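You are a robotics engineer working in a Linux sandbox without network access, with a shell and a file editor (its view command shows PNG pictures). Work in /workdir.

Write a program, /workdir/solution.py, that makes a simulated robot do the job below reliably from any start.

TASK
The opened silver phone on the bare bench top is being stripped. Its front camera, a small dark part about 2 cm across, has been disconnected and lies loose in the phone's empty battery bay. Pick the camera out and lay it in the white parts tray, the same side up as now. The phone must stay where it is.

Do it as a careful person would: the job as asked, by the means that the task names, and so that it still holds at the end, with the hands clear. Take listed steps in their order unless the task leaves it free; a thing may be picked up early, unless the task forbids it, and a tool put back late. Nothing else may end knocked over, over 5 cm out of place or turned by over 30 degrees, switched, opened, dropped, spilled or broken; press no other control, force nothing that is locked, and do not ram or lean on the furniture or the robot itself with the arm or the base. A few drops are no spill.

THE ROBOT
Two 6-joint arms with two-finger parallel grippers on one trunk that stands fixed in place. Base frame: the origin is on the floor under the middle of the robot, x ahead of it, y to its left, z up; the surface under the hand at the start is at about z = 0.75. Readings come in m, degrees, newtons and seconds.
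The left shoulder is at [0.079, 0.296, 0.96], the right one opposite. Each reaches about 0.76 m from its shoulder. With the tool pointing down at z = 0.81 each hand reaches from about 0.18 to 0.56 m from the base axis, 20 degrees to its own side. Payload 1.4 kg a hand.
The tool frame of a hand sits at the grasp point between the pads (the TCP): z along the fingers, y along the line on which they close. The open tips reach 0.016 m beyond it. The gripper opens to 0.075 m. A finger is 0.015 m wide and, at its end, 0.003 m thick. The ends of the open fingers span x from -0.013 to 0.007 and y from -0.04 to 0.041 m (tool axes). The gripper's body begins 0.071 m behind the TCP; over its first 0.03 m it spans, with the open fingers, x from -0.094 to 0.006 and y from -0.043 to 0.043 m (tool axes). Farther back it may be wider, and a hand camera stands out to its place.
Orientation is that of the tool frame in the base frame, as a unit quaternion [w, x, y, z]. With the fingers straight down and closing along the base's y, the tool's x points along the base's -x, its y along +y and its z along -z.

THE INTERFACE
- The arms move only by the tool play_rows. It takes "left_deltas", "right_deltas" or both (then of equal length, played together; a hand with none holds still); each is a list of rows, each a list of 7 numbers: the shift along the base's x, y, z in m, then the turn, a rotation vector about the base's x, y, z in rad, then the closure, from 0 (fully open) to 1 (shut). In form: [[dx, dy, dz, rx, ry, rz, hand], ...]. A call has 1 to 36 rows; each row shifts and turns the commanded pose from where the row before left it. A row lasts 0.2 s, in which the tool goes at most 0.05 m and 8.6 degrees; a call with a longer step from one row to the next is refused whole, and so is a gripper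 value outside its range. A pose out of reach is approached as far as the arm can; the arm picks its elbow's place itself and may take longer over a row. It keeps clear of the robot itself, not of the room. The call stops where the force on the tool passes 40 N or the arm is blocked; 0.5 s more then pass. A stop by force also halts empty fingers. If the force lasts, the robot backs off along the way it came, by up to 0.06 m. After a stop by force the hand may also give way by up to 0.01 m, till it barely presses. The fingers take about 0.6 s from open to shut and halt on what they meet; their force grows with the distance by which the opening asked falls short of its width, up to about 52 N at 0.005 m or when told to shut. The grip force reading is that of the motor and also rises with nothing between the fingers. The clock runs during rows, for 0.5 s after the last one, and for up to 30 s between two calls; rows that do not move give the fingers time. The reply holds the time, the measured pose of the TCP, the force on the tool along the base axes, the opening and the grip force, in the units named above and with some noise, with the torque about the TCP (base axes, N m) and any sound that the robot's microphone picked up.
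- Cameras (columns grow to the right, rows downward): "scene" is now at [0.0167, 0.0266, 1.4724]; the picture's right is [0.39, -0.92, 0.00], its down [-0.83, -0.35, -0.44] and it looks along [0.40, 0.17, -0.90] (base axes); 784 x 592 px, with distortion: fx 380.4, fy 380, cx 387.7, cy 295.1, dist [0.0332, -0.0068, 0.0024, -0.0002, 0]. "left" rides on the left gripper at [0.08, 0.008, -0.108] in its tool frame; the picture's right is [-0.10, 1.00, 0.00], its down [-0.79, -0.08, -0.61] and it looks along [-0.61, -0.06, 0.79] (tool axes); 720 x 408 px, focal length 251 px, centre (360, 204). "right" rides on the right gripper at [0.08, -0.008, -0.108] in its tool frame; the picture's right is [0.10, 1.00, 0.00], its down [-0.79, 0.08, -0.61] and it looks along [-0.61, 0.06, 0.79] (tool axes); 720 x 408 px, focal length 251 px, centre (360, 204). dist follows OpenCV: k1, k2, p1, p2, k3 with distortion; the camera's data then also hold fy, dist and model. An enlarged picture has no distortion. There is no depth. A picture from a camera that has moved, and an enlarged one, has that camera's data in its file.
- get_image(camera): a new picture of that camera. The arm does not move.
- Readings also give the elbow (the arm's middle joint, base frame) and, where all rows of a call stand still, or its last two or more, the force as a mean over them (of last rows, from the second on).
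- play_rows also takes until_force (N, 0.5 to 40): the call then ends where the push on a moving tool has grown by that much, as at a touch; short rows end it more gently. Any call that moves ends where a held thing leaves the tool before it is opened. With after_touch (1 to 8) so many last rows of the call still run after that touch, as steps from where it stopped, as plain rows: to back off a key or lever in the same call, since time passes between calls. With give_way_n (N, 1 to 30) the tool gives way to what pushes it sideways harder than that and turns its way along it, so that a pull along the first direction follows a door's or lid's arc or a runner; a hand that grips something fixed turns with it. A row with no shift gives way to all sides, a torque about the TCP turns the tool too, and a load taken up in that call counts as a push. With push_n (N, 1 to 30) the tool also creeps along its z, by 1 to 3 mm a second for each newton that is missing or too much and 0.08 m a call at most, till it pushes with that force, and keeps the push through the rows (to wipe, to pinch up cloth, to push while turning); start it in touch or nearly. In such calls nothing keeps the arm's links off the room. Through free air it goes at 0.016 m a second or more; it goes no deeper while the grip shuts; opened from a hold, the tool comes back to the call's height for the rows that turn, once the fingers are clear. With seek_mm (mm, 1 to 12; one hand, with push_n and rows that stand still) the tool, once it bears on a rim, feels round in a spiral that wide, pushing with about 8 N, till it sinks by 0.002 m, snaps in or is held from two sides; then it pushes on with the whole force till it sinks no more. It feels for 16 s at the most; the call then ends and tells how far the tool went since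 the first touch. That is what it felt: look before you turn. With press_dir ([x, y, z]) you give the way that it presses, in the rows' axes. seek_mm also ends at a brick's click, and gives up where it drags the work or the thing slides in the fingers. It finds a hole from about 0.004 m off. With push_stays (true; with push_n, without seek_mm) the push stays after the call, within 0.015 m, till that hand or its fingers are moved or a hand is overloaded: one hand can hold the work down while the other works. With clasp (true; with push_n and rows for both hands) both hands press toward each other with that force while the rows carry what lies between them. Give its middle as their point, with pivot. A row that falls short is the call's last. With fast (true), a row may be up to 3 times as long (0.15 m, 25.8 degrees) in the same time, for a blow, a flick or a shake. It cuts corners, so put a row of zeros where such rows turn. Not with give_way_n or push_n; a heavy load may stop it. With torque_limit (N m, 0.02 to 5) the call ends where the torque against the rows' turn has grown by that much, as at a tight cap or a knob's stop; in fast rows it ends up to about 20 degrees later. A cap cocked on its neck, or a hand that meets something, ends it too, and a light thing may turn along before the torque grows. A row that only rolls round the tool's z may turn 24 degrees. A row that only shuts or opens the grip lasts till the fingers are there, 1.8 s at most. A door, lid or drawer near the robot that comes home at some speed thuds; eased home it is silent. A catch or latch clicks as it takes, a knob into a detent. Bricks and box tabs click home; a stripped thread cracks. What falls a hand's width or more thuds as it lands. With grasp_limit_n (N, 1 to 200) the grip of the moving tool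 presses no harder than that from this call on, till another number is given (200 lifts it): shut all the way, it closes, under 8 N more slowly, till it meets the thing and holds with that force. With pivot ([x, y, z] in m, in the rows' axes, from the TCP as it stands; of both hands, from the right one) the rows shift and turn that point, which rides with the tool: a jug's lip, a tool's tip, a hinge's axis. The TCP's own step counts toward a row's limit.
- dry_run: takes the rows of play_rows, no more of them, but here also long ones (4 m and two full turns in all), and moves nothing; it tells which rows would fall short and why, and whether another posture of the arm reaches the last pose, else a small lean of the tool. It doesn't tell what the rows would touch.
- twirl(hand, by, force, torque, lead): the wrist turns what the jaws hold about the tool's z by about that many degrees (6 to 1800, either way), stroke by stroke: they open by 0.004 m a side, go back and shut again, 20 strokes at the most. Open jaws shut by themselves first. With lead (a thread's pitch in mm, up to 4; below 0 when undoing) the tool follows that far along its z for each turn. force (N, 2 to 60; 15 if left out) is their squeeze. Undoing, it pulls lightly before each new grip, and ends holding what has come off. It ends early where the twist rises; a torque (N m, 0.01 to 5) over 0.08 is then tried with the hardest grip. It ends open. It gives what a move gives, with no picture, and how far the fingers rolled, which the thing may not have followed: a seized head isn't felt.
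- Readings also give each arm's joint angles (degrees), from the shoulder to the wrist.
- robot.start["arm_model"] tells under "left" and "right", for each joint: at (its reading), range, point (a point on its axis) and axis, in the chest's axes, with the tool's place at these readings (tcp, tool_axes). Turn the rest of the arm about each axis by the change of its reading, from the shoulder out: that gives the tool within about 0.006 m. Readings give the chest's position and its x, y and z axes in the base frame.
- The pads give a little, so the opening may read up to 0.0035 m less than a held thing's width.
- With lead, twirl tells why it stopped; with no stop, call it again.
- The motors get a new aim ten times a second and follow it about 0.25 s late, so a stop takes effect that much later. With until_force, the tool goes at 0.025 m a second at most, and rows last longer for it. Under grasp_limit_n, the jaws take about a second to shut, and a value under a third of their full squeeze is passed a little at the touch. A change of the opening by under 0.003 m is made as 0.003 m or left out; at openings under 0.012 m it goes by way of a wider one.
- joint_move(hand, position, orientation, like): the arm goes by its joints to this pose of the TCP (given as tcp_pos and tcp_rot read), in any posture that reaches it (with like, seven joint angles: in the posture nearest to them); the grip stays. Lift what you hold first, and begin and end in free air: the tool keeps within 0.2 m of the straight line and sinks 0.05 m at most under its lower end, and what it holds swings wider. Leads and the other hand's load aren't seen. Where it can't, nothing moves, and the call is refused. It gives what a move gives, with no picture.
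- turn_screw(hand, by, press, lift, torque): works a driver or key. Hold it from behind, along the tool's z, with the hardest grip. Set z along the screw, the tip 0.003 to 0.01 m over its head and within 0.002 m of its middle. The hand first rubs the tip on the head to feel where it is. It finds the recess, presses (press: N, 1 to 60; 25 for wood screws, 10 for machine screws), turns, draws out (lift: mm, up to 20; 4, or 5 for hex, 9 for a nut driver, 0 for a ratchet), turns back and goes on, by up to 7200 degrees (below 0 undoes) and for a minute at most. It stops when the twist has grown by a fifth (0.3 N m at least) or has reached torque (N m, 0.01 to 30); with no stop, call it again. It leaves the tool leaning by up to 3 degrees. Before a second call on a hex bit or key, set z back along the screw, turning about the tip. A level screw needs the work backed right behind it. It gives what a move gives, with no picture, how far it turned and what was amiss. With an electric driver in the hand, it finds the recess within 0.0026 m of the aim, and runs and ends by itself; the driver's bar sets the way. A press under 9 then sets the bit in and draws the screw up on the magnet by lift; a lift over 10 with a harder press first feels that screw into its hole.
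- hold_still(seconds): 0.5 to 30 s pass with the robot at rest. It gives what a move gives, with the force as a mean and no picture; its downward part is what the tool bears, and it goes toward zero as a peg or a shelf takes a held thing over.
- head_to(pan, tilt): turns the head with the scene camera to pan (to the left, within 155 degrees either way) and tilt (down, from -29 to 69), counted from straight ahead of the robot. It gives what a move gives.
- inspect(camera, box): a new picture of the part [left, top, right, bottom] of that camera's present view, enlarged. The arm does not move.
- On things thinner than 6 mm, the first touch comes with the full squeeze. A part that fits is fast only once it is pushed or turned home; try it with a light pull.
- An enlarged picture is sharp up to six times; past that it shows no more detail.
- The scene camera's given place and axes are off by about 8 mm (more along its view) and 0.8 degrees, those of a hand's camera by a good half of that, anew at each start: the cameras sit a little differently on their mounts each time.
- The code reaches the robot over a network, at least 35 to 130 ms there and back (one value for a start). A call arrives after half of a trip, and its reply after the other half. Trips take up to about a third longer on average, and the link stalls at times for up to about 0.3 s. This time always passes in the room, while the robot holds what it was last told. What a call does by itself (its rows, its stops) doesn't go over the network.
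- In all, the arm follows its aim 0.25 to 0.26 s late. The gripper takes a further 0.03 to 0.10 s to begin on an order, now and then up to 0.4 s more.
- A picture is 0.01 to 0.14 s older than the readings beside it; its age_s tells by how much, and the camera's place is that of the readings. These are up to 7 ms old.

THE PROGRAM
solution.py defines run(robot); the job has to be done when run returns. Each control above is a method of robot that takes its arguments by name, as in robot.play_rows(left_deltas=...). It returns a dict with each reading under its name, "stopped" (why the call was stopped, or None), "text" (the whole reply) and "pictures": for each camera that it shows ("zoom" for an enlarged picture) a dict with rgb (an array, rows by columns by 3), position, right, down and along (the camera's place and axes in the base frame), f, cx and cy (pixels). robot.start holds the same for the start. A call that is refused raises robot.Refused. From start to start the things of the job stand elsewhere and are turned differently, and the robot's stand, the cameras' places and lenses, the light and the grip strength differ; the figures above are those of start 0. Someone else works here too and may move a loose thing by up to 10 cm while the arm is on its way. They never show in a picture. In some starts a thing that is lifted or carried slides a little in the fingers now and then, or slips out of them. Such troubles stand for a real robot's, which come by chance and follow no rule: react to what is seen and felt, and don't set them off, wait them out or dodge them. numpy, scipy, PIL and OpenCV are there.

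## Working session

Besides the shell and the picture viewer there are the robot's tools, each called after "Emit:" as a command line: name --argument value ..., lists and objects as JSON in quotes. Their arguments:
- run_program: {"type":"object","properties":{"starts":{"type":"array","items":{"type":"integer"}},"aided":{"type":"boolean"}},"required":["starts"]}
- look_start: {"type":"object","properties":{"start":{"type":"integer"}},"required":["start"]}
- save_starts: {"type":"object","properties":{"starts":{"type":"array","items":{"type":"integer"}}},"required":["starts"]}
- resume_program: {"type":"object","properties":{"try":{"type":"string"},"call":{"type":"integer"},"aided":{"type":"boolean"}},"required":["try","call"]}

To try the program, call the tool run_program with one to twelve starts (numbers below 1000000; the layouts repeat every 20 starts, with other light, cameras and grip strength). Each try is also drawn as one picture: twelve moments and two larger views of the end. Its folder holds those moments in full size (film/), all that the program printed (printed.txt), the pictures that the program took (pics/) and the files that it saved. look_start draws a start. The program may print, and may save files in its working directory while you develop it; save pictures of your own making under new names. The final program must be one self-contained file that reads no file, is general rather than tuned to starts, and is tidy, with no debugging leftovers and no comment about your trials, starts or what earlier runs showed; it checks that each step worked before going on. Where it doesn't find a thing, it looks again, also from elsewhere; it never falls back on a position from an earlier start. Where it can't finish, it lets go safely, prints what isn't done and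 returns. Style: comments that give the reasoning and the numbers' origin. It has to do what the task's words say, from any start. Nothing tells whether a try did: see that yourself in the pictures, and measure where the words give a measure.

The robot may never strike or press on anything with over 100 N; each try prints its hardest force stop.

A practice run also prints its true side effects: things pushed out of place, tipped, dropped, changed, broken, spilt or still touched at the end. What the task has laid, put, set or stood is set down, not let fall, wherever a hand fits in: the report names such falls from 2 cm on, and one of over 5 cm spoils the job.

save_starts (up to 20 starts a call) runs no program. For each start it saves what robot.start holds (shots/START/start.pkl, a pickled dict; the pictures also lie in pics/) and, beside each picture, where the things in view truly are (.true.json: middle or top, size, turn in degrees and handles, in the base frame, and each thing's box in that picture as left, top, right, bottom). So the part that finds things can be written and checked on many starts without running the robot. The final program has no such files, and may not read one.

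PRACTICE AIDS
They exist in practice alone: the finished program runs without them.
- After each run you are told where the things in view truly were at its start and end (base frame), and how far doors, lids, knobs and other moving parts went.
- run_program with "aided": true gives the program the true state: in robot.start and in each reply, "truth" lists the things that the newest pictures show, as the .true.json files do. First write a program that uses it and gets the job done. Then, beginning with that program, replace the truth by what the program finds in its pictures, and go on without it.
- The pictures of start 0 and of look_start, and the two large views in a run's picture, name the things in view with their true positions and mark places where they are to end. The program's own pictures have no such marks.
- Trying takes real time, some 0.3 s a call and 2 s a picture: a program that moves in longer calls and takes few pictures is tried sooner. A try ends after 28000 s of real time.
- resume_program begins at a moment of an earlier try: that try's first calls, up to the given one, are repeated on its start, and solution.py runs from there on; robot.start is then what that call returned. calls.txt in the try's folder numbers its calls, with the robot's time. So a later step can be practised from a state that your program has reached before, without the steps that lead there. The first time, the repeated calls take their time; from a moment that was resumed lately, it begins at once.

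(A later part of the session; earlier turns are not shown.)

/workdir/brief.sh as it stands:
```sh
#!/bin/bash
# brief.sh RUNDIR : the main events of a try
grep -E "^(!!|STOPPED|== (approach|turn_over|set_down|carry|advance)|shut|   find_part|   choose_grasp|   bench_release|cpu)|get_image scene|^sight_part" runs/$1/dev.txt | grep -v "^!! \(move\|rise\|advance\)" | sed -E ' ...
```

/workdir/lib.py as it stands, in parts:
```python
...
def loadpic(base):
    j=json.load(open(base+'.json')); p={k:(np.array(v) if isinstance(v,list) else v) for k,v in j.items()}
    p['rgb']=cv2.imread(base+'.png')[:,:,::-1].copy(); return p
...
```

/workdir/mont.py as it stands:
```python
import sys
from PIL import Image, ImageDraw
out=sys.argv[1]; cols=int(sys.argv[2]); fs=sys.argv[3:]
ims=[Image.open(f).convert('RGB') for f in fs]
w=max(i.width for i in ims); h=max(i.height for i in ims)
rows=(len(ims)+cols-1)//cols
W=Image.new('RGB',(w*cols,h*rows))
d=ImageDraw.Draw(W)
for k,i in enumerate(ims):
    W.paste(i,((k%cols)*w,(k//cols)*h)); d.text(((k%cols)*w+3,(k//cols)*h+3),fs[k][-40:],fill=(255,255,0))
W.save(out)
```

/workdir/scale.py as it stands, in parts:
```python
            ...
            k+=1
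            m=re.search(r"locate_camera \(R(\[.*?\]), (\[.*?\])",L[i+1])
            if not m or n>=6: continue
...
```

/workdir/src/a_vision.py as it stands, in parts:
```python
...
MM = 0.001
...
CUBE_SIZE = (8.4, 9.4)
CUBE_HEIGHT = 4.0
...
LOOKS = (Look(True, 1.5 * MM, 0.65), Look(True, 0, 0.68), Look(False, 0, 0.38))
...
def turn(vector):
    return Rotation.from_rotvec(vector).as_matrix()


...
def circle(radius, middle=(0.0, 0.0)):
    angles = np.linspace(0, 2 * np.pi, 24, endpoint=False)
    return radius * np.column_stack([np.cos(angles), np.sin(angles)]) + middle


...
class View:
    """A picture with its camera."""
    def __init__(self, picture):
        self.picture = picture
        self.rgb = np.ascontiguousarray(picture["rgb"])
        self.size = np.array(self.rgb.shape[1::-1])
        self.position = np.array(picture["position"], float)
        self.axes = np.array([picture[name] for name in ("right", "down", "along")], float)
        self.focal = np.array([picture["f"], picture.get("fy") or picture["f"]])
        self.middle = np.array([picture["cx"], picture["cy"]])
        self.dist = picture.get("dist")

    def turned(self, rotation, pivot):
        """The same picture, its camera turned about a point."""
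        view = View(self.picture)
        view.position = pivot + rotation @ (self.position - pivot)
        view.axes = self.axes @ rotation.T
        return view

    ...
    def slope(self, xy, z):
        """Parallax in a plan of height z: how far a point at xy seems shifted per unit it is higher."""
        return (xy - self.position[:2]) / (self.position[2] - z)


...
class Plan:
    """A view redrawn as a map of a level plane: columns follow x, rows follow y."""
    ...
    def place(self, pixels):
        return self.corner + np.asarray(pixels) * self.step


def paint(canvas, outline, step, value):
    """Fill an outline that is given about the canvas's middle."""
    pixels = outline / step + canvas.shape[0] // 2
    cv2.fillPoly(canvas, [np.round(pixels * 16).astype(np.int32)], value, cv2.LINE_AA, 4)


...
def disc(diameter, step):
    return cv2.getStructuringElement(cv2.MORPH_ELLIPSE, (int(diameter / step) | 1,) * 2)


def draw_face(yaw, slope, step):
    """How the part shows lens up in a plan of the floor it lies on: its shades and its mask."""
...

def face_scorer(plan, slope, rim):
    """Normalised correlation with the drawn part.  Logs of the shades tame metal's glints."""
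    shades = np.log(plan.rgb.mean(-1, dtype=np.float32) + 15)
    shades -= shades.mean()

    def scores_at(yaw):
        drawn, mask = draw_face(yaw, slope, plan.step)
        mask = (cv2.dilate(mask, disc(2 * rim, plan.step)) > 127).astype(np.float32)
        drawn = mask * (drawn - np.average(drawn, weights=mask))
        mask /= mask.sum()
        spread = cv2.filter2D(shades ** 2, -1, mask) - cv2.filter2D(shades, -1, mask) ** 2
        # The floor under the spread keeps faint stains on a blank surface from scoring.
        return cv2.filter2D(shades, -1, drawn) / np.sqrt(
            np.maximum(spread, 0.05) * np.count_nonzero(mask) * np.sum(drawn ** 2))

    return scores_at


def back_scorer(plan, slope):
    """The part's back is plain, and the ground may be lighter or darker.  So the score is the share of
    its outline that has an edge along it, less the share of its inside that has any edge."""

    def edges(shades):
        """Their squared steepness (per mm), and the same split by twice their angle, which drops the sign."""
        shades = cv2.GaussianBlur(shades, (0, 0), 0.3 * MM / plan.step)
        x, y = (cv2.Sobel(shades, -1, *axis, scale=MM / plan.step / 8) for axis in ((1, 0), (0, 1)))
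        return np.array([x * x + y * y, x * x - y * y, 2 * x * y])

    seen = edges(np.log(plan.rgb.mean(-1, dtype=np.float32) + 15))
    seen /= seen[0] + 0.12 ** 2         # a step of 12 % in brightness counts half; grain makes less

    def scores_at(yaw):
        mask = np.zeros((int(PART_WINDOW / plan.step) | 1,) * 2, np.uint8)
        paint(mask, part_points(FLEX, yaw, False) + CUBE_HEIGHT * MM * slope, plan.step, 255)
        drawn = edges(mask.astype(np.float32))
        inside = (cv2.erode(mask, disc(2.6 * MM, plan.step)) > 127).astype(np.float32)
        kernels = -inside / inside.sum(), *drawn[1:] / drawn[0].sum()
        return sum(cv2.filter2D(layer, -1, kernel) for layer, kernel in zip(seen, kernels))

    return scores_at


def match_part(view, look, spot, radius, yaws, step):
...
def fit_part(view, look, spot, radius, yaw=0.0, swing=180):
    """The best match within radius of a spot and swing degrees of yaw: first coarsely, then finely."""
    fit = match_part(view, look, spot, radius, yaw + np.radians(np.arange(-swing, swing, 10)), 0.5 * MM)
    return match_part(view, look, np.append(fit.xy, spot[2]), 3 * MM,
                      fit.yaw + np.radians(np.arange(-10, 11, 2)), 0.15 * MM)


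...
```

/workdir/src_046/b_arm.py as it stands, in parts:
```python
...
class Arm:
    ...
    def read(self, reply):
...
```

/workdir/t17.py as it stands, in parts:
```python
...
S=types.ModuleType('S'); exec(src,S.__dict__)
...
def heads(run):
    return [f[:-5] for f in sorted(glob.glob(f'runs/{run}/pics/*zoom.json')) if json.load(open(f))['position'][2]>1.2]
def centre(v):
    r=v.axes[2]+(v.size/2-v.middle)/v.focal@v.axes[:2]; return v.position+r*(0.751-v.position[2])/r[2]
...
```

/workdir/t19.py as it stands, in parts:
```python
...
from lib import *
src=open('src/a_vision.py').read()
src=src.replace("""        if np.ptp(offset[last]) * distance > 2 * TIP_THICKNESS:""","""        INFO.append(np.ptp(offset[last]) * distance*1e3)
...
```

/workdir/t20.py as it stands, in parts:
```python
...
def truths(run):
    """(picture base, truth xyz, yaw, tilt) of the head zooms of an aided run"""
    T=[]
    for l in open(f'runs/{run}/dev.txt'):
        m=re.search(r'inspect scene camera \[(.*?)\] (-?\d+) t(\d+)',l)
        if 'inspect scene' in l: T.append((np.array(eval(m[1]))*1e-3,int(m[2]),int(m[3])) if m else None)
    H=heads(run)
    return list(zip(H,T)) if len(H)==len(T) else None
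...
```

View /workdir/pics/m.png

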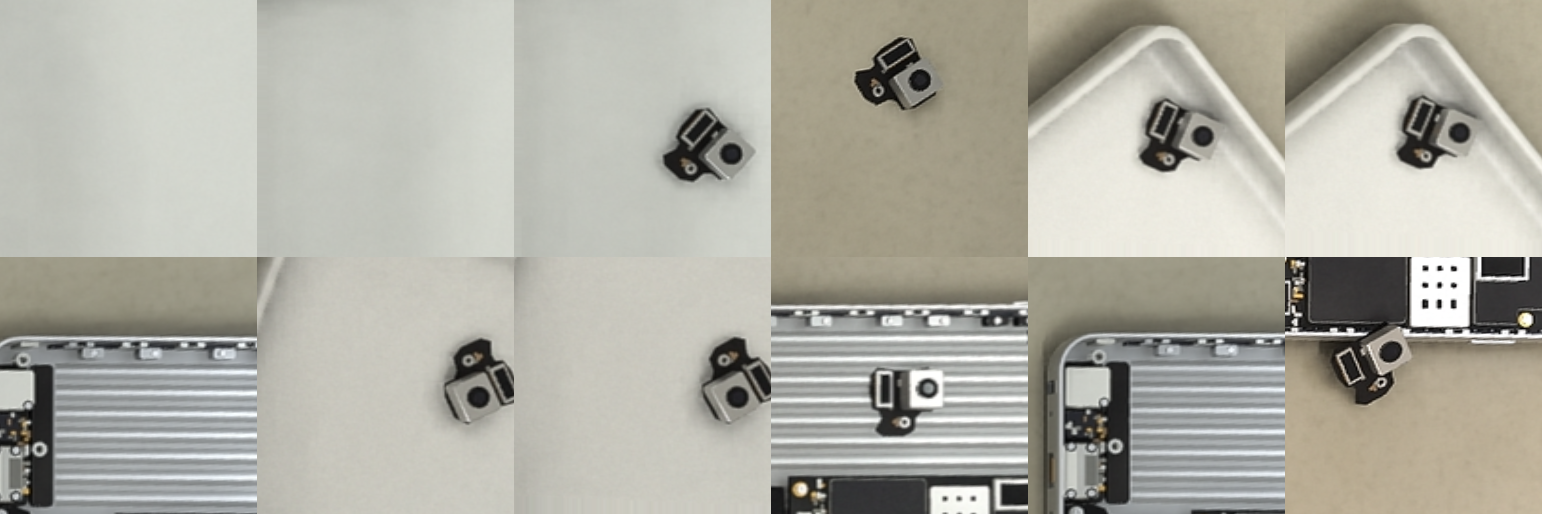

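```bash
cd /workdir && python3 - <<'E'
p='src/a_vision.py'; s=open(p).read()
old=s[s.index("def face_scorer("):s.index("def back_scorer(")]
new='''def face_scorer(plan, slope, rim):
    """The mean of two normalised correlations with the drawn part: all of it, which a glint on the
    lens hardly changes, and the cube's top alone, which looks the same when the part leans."""
    shades = np.log(plan.rgb.mean(-1, dtype=np.float32) + 15)       # logs tame the metal's glare
    shades -= shades.mean()

    def correlate(drawn, mask):
        mask = (mask > 127).astype(np.float32)
        drawn = mask * (drawn - np.average(drawn, weights=mask))
        mask /= mask.sum()
        spread = cv2.filter2D(shades ** 2, -1, mask) - cv2.filter2D(shades, -1, mask) ** 2
        # The floor under the spread keeps faint stains on a blank surface from scoring.
        return cv2.filter2D(shades, -1, drawn) / np.sqrt(
            np.maximum(spread, 0.05) * np.count_nonzero(mask) * np.sum(drawn ** 2))

    face, outline = draw_face(0, slope, plan.step)
    top = np.zeros_like(outline)
    paint(top, (circle(min(CUBE_SIZE) / 2 - 0.3) + CUBE_HEIGHT * slope) * MM, plan.step, 255)
    lens_scores = correlate(face, top)

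    def scores_at(yaw):
        drawn, mask = draw_face(yaw, slope, plan.step)
        return (lens_scores + correlate(drawn, cv2.dilate(mask, disc(2 * rim, plan.step)))) / 2

    return scores_at


'''
s=s.replace(old,new); open(p,'w').write(s)
E
cat > t23.py <<'E'
from t20 import *
from multiprocessing import Pool
import pickle
cv2.setNumThreads(1)
def job(f):
    v=S.View(loadpic(f)); c=centre(v); step=0.5*MM; out=[]
    plan=S.Plan(v,c[:2],0.751,0.13,step); slope=v.slope(c[:2],0.751)
    pl=plan.place(np.stack(np.indices(plan.seen.shape)[::-1],-1))
    for look in S.LOOKS[:2]:
        sc=S.face_scorer(plan,slope,look.rim); yaws=np.radians(np.arange(-180,180,10))
        M=np.array([sc(y)*plan.seen for y in yaws]); m=M.max(0); m[:30]=m[-30:]=0; m[:,:30]=m[:,-30:]=0
        res=[]
        for _ in range(2):
            i=np.unravel_index(np.argmax(m),m.shape); y=yaws[M[:,i[0],i[1]].argmax()]
            fit=S.match_part(v,look,np.append(pl[i],0.751),3*MM,y+np.radians(np.arange(-10,11,2)),0.15*MM)
            res.append((fit.xy,fit.yaw,fit.score)); m[np.linalg.norm(pl-pl[i],axis=-1)<0.012]=0
        out.append(res)
    return f,out
if __name__=="__main__":
    A=[];seen=set()
    for run in sorted(glob.glob('runs/0[1-4]*')):
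        run=run[5:]
        if int(run[:3])<13: continue
        try: L=truths(run)
        except Exception as e: L=None
        H=L or [(h,None) for h in heads(run)]
        for n,(f,t) in enumerate(H):
            key=(run.split('_')[1],tuple(np.round(t[0]*200)),t[2]) if t else (run.split('_')[1],min(n,2))
            if key not in seen: seen.add(key); A.append((f,t))
    print(len(A))
    R=Pool(2).map(job,[a[0] for a in A]); pickle.dump((A,R),open('/tmp/t23.pkl','wb'))
E
time python3 t23.py; cat > t24.py <<'E'
import pickle,numpy as np
A,R=pickle.load(open('/tmp/t23.pkl','rb'))
for k in (0,1):
    first=np.array([r[1][k][0][2] for r in R]); second=np.array([r[1][k][1][2] for r in R])
    print('look',k,'best hist',dict(zip(*np.unique(np.round(np.floor(first*50)/50,2),return_counts=True))).__repr__().replace('np.float64','').replace('np.int64',''))
    print(' second max',np.sort(second)[-5:].round(2))
for (f,t),r in zip(A,R):
    a,b=r[1][0][0],r[1][1][0]
    if (0.55<min(a[2],b[2])<0.8) or (t and 8<t[2]<90): print(f[5:-5].replace('/pics',''),t and (t[1]+90,t[2]),'%.2f %.0f | %.2f %.0f'%(a[2],np.degrees(a[1]),b[2],np.degrees(b[1])))
E
python3 t24.py
```

```text
239
look 0 best hist {(0.36): (1), (0.44): (2), (0.46): (8), (0.48): (4), (0.5): (5), (0.52): (32), (0.54): (48), (0.56): (4), (0.66): (1), (0.68): (1), (0.7): (1), (0.72): (5), (0.74): (4), (0.76): (5), (0.78): (5), (0.8): (3), (0.82): (13), (0.84): (10), (0.86): (43), (0.88): (38), (0.9): (6)}
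 second max [0.56 0.56 0.56 0.56 0.57]
look 1 best hist {(0.42): (2), (0.44): (2), (0.46): (9), (0.5): (2), (0.52): (10), (0.54): (32), (0.56): (30), (0.58): (12), (0.6): (5), (0.72): (2), (0.74): (2), (0.76): (4), (0.78): (3), (0.8): (5), (0.82): (15), (0.84): (36), (0.86): (57), (0.88): (11)}
 second max [0.59 0.59 0.59 0.6  0.6 ]
013_start34/064 None 0.55 88 | 0.57 -88
016_start43/006 None 0.79 0 | 0.79 0
016_start43/112 None 0.78 2 | 0.77 0
016_start43/258 None 0.74 4 | 0.74 4
017_start63/006 None 0.80 0 | 0.79 0
020_start41/060 None 0.55 90 | 0.55 -88
020_start42/066 None 0.55 88 | 0.59 -84
020_start42/067 None 0.56 88 | 0.58 -82
020_start44/056 None 0.73 -10 | 0.85 -12
020_start44/057 None 0.73 -10 | 0.85 -12
029_start41/630 (120, 180) 0.55 88 | 0.56 -82
032_start42/335 (222, 180) 0.56 90 | 0.57 -80
033_start44/057 (-15, 8) 0.73 -10 | 0.85 -12
034_start42/122 (0, 180) 0.55 86 | 0.59 -84
034_start42/449 (-63, 0) 0.57 88 | 0.57 84
036_start30/059 (6, 18) 0.77 20 | 0.83 14
036_start30/107 (24, 15) 0.77 32 | 0.85 32
036_start32/062 (270, 24) 0.74 -102 | 0.80 -102
036_start33/059 (0, 21) 0.75 12 | 0.77 8
036_start33/109 (267, 0) 0.69 -46 | 0.86 -92
037_start103/006 None 0.80 0 | 0.79 0
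037_start104/098 None 0.57 86 | 0.55 90
037_start107/094 None 0.78 -40 | 0.78 -40
037_start109/094 None 0.55 88 | 0.55 90
038_start115/097 None 0.55 -80 | 0.59 -90
038_start116/098 None 0.57 88 | 0.58 -90
038_start119/087 None 0.55 90 | 0.56 -90
041_start25/1068 (19, 0) 0.55 90 | 0.60 -88
041_start25/1326 (50, 0) 0.55 90 | 0.61 -88
041_start25/636 (-20, 180) 0.55 90 | 0.61 -88
041_start25/778 (-64, 0) 0.55 90 | 0.60 -88
041_start25/925 (-45, 0) 0.55 90 | 0.60 -88
041_start30/064 (-20, 16) 0.80 -12 | 0.85 -12
041_start33/195 (-33, 13) 0.79 -28 | 0.83 -26
042_start25/313 (-57, 14) 0.78 -52 | 0.77 -52
043_start25/740 (-59, 69) 0.66 -78 | 0.74 122
047_start21/057 (154, 16) 0.72 150 | 0.76 150
047_start22/062 (-10, 11) 0.74 -6 | 0.85 -6
047_start22/203 (-1, 13) 0.83 4 | 0.85 4
047_start22/248 (-86, 14) 0.54 86 | 0.56 -92
047_start22/250 (-86, 15) 0.37 -64 | 0.42 -78
047_start35/060 (16, 9) 0.77 20 | 0.85 20
047_start35/105 (30, 0) 0.76 30 | 0.84 30
047_start35/172 (35, 22) 0.71 10 | 0.75 8
real	6m51.832s
user	12m51.823s
sys	0m24.089s
```

```bash
cd /workdir && cat > t25.py <<'E'
from t20 import *
from multiprocessing import Pool
import pickle
cv2.setNumThreads(1)
def hands(run): return [f[:-5] for f in sorted(glob.glob(f'runs/{run}/pics/*zoom.json'),key=lambda s:int(s.split('/')[-1].split('_')[0])) if json.load(open(f))['position'][2]<1.2]
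def cases(run):
    H=hands(run); n=-1; skew={}; out=[]; cur=None; tip=None; hand=None
    L=open(f'runs/{run}/dev.txt').read().splitlines()
    if sum(bool(re.search(r'inspect (left|right)',l)) for l in L)!=len(H): return []
    for l in L:
        m=re.search(r'move (\w) tip (\[.*?\])',l)
        if m: tip=np.array(eval(m[2]))*1e-3
        m=re.search(r'inspect (left|right)(?: camera .*?t(\d+))?',l)
        if m: n+=1; hand=m[1]; cur=[]; tilt=m[2]
        m=re.search(r'locate_camera \(R(\[.*?\])',l)
        if m: skew[hand]=S.turn(np.radians(eval(m[1])))
        m=re.search(r'fit_part ([01]) Found\((\[.*?\]) (-?\d+) (\S+)\)',l)
        if m and cur is not None: cur.append((float(m[4]),np.array(eval(m[2]))*1e-3,np.radians(int(m[3]))))
        m=re.search(r'^sight_part tip-spot (\[.*?\])',l)
        if m and cur:
            b=max(cur,key=lambda c:c[0]); out.append((H[n],skew.get(hand,np.eye(3)),tip,tip[2]-eval(m[1])[2]*1e-3,b,tilt)); cur=None
        if l.startswith('!!'): cur=None
    return out
def job(c):
    f,skew,tip,z,b,tilt=c; v=S.View(loadpic(f)).turned(skew,tip)
    fit=S.fit_part(v,S.LOOKS[1],np.append(b[1],z),0.012,b[2],30)
    # best false match: elsewhere within the first look's radius
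    step=0.5*MM; plan=S.Plan(v,b[1],z,0.058,step); sc=S.face_scorer(plan,v.slope(b[1],z),0)
    m=np.max([sc(b[2]+y)*plan.seen for y in np.radians(np.arange(-30,31,10))],0)
    pl=plan.place(np.stack(np.indices(m.shape)[::-1],-1)); d=np.linalg.norm(pl-b[1],axis=-1)
    return f[5:-5].replace('/pics',''),tilt,b[0],round(fit.score,2),round(float((m*(d>0.005)*(d<0.04)).max()),2),np.round((fit.xy-b[1])*1e3,1).tolist(),round(np.degrees(fit.yaw-b[2])),round((tip[2]-z)*1e3)
if __name__=="__main__":
    C=[]
    for run in sorted(glob.glob('runs/03[5-9]*')+glob.glob('runs/04*')): C+=cases(run[5:])
    print(len(C)); R=Pool(2).map(job,C); pickle.dump(R,open('/tmp/t25.pkl','wb'))
    print('low');[print(r) for r in sorted(R,key=lambda r:r[3])[:14]]
    print('false');[print(r) for r in sorted(R,key=lambda r:-r[4])[:6]]
    print('moved');[print(r) for r in sorted(R,key=lambda r:-np.hypot(*r[5]))[:8]]
    print('turned');[print(r) for r in sorted(R,key=lambda r:-abs(r[6]))[:6]]
    print(np.mean([r[5] for r in R],0),np.std([r[5] for r in R],0),np.std([r[6] for r in R]),np.percentile([r[3] for r in R],[5,50]))
E
time python3 t25.py
```

```text
484
low
('041_start25/418', '0', 0.6, 0.3, 0.68, [0.2, -0.3], 0, 0)
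('041_start25/369', '0', 0.6, 0.31, 0.69, [1.3, -1.0], 20, 0)
('041_start25/330', '3', 0.53, 0.32, 0.62, [12.0, 1.2], -6, -1)
('041_start25/337', '0', 0.53, 0.32, 0.43, [0.3, -0.5], -14, 0)
('041_start23/086', '0', 0.53, 0.36, 0.71, [2.2, 12.9], -40, 8)
('041_start23/132', '0', 0.54, 0.36, 0.71, [-3.5, 6.9], -40, 8)
('047_start22/093', '12', 0.62, 0.51, 0.4, [0.6, -0.2], -2, 0)
('041_start25/350', '0', 0.55, 0.62, 0.4, [0.6, -0.6], 2, 10)
('036_start32/215', '0', 0.61, 0.63, 0.47, [-0.2, -1.0], -2, 0)
('036_start32/192', '0', 0.65, 0.64, 0.56, [0.0, -0.1], 0, 49)
('041_start25/409', '0', 0.6, 0.64, 0.43, [0.3, -0.5], 2, 4)
('041_start33/064', '0', 0.71, 0.64, 0.44, [0.0, -0.5], -2, 48)
('047_start22/171', '0', 0.65, 0.64, 0.49, [1.2, -0.9], -12, 8)
('047_start22/181', '0', 0.7, 0.64, 0.44, [0.6, -0.8], -10, 0)
false
('041_start23/086', '0', 0.53, 0.36, 0.71, [2.2, 12.9], -40, 8)
('041_start23/132', '0', 0.54, 0.36, 0.71, [-3.5, 6.9], -40, 8)
('041_start25/369', '0', 0.6, 0.31, 0.69, [1.3, -1.0], 20, 0)
('041_start25/418', '0', 0.6, 0.3, 0.68, [0.2, -0.3], 0, 0)
('041_start25/330', '3', 0.53, 0.32, 0.62, [12.0, 1.2], -6, -1)
('041_start25/119', '0', 0.8, 0.88, 0.6, [0.0, 0.0], 0, 48)
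moved
('041_start23/086', '0', 0.53, 0.36, 0.71, [2.2, 12.9], -40, 8)
('041_start25/330', '3', 0.53, 0.32, 0.62, [12.0, 1.2], -6, -1)
('041_start23/132', '0', 0.54, 0.36, 0.71, [-3.5, 6.9], -40, 8)
('041_start25/369', '0', 0.6, 0.31, 0.69, [1.3, -1.0], 20, 0)
('041_start23/073', '0', 0.57, 0.68, 0.34, [1.5, -0.2], -2, 26)
('041_start23/122', '0', 0.58, 0.68, 0.35, [1.5, -0.2], -4, 27)
('047_start22/171', '0', 0.65, 0.64, 0.49, [1.2, -0.9], -12, 8)
('041_start25/532', '0', 0.64, 0.67, 0.46, [1.0, -0.9], -4, 10)
turned
('041_start23/086', '0', 0.53, 0.36, 0.71, [2.2, 12.9], -40, 8)
('041_start23/132', '0', 0.54, 0.36, 0.71, [-3.5, 6.9], -40, 8)
('041_start25/369', '0', 0.6, 0.31, 0.69, [1.3, -1.0], 20, 0)
('047_start35/137', '23', 0.59, 0.71, 0.5, [0.6, 0.2], -16, 0)
('047_start35/150', '24', 0.62, 0.72, 0.44, [0.9, 0.2], -16, 8)
('041_start25/337', '0', 0.53, 0.32, 0.43, [0.3, -0.5], -14, 0)
[0.21466942 0.0035124 ] [0.62042682 0.70077293] 3.3113254193838837 [0.68 0.82]
real	1m23.670s
user	2m36.495s
sys	0m4.724s
```

```bash
cd /workdir && python3 mont.py pics/m.png 2 runs/047_start22/pics/093_zoom.png runs/041_start25/pics/350_zoom.png runs/036_start32/pics/192_zoom.png runs/047_start35/pics/137_zoom.png; ./brief.sh 047_start22 | sed -n '1,200p' | tail -42
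```

```text
  #301  camera [258.0, 306.0, 931.0] -177 t14 
   find_part None
   find_part None
   find_part None
  #306  camera [258.0, 306.0, 931.0] -177 t14 
   find_part None
   find_part None
   find_part None
  #311  camera [258.0, 306.0, 931.0] -177 t14 
   find_part None
   find_part None
   find_part None
  #316  camera [258.0, 306.0, 931.0] -177 t14 
   find_part None
   find_part None
   find_part None
  #321  camera [258.0, 306.0, 931.0] -177 t14 
   find_part None
   find_part None
   find_part None
  #326  camera [258.0, 306.0, 931.0] -177 t14 
   find_part None
   find_part None
   find_part None
  #331  camera [258.0, 306.0, 931.0] -177 t14 
   find_part None
   find_part None
   find_part None
  #336  camera [258.0, 306.0, 931.0] -177 t14 
   find_part None
   find_part None
   find_part None
  #341  camera [258.0, 306.0, 931.0] -177 t14 
   find_part None
   find_part None
   find_part None
  #346  camera [258.0, 306.0, 931.0] -177 t14 
   find_part None
   find_part None
   find_part None
  #350  camera [258.0, 306.0, 931.0] -177 t14 
cpu 367
```

View /workdir/pics/m.png

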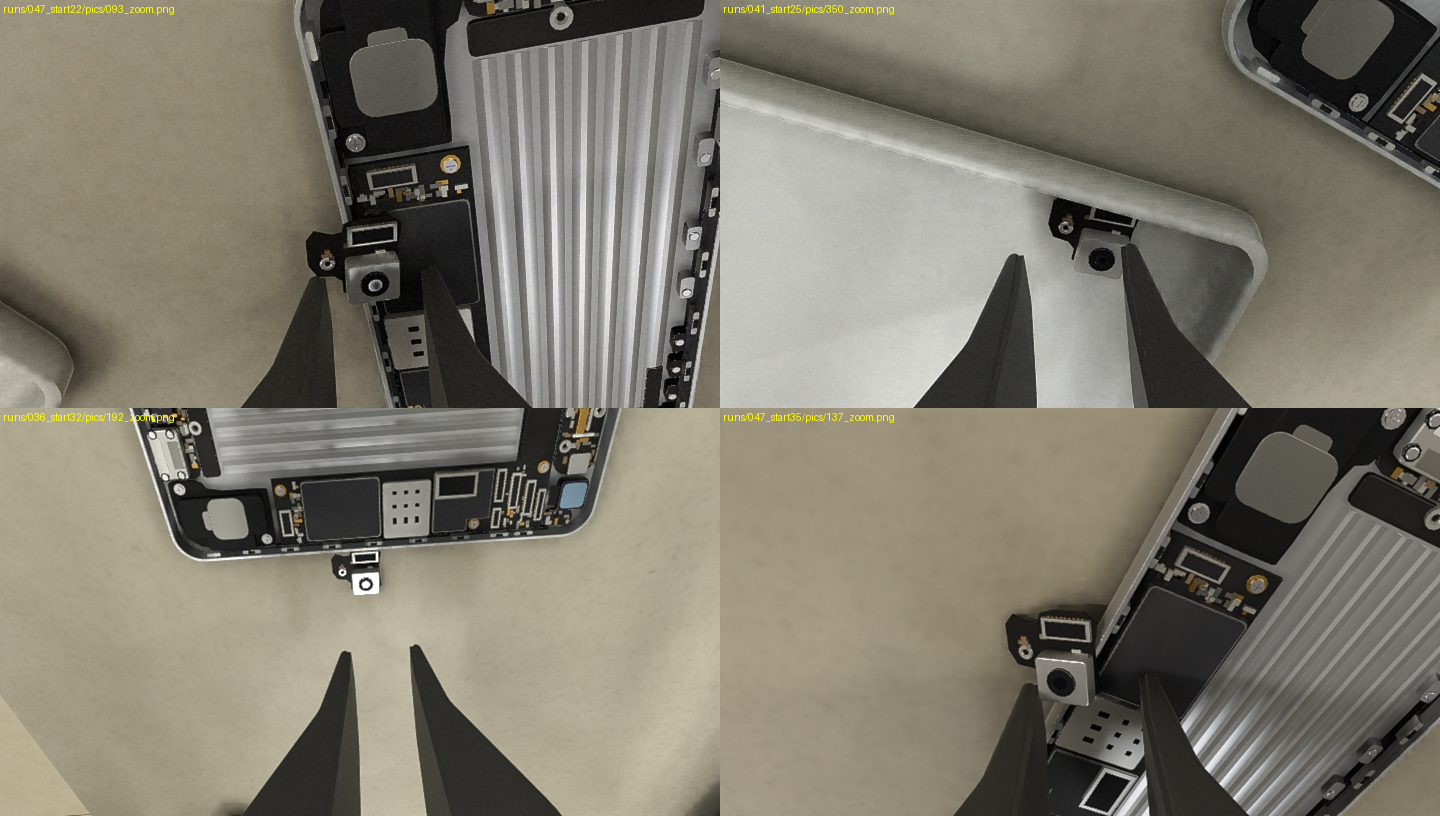

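```bash
cd /workdir && cat > t26.py <<'E'
import sys,t17
from t25 import *
hole=float(sys.argv[1])
src=open('src/a_vision.py').read().replace("""        mask = (mask > 127).astype(np.float32)
""","""        mask = mask.copy(); paint(mask, (circle(%f) + CUBE_HEIGHT * slope) * MM, plan.step, 0)
        mask = (mask > 127).astype(np.float32)
"""%hole)
exec(src,S.__dict__)
A,R=pickle.load(open('/tmp/t23.pkl','rb'))
def head(r):
    v=S.View(loadpic(r[0]))
    return [S.match_part(v,S.LOOKS[1],np.append(x[0],0.751),2*MM,x[1]+np.radians([-4,0,4]),0.15*MM).score for x in r[1][1]]
def hand(c):
    f,skew,tip,z,b,tilt=c; v=S.View(loadpic(f)).turned(skew,tip)
    return S.match_part(v,S.LOOKS[1],np.append(b[1],z),3*MM,b[2]+np.radians([-8,-4,0,4,8]),0.15*MM).score
if __name__=="__main__":
    C=[]
    for run in sorted(glob.glob('runs/03[5-9]*')+glob.glob('runs/04*')): C+=cases(run[5:])
    R0=pickle.load(open('/tmp/t25.pkl','rb')); C=[c for c,r in zip(C,R0) if 0.45<r[3]<0.76]
    H=np.array(Pool(2).map(head,R)); true=np.array([r[1][1][0][2]>0.66 for r in R])
    print(hole,'head true',np.sort(H[true,0])[:6].round(2),'false',np.sort(np.append(H[~true,0],H[:,1]))[-5:].round(2))
    print('  hand',np.sort(Pool(2).map(hand,C))[:16].round(2))
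E
for h in 0.01 1.2 1.6; do python3 t26.py $h; done
```

```text
0.01 head true [0.74 0.74 0.75 0.76 0.77 0.77] false [0.6  0.6  0.61 0.61 0.61]
  hand [0.51 0.62 0.62 0.63 0.63 0.64 0.64 0.64 0.65 0.65 0.65 0.66 0.67 0.67
 0.67 0.67]
1.2 head true [0.73 0.74 0.75 0.76 0.77 0.78] false [0.57 0.57 0.57 0.57 0.57]
  hand [0.61 0.63 0.63 0.63 0.63 0.64 0.65 0.65 0.66 0.66 0.66 0.66 0.67 0.67
 0.67 0.68]
1.6 head true [0.73 0.73 0.75 0.75 0.76 0.77] false [0.54 0.54 0.54 0.54 0.54]
  hand [0.59 0.61 0.61 0.63 0.63 0.63 0.64 0.65 0.65 0.65 0.65 0.65 0.66 0.66
 0.66 0.66]
```

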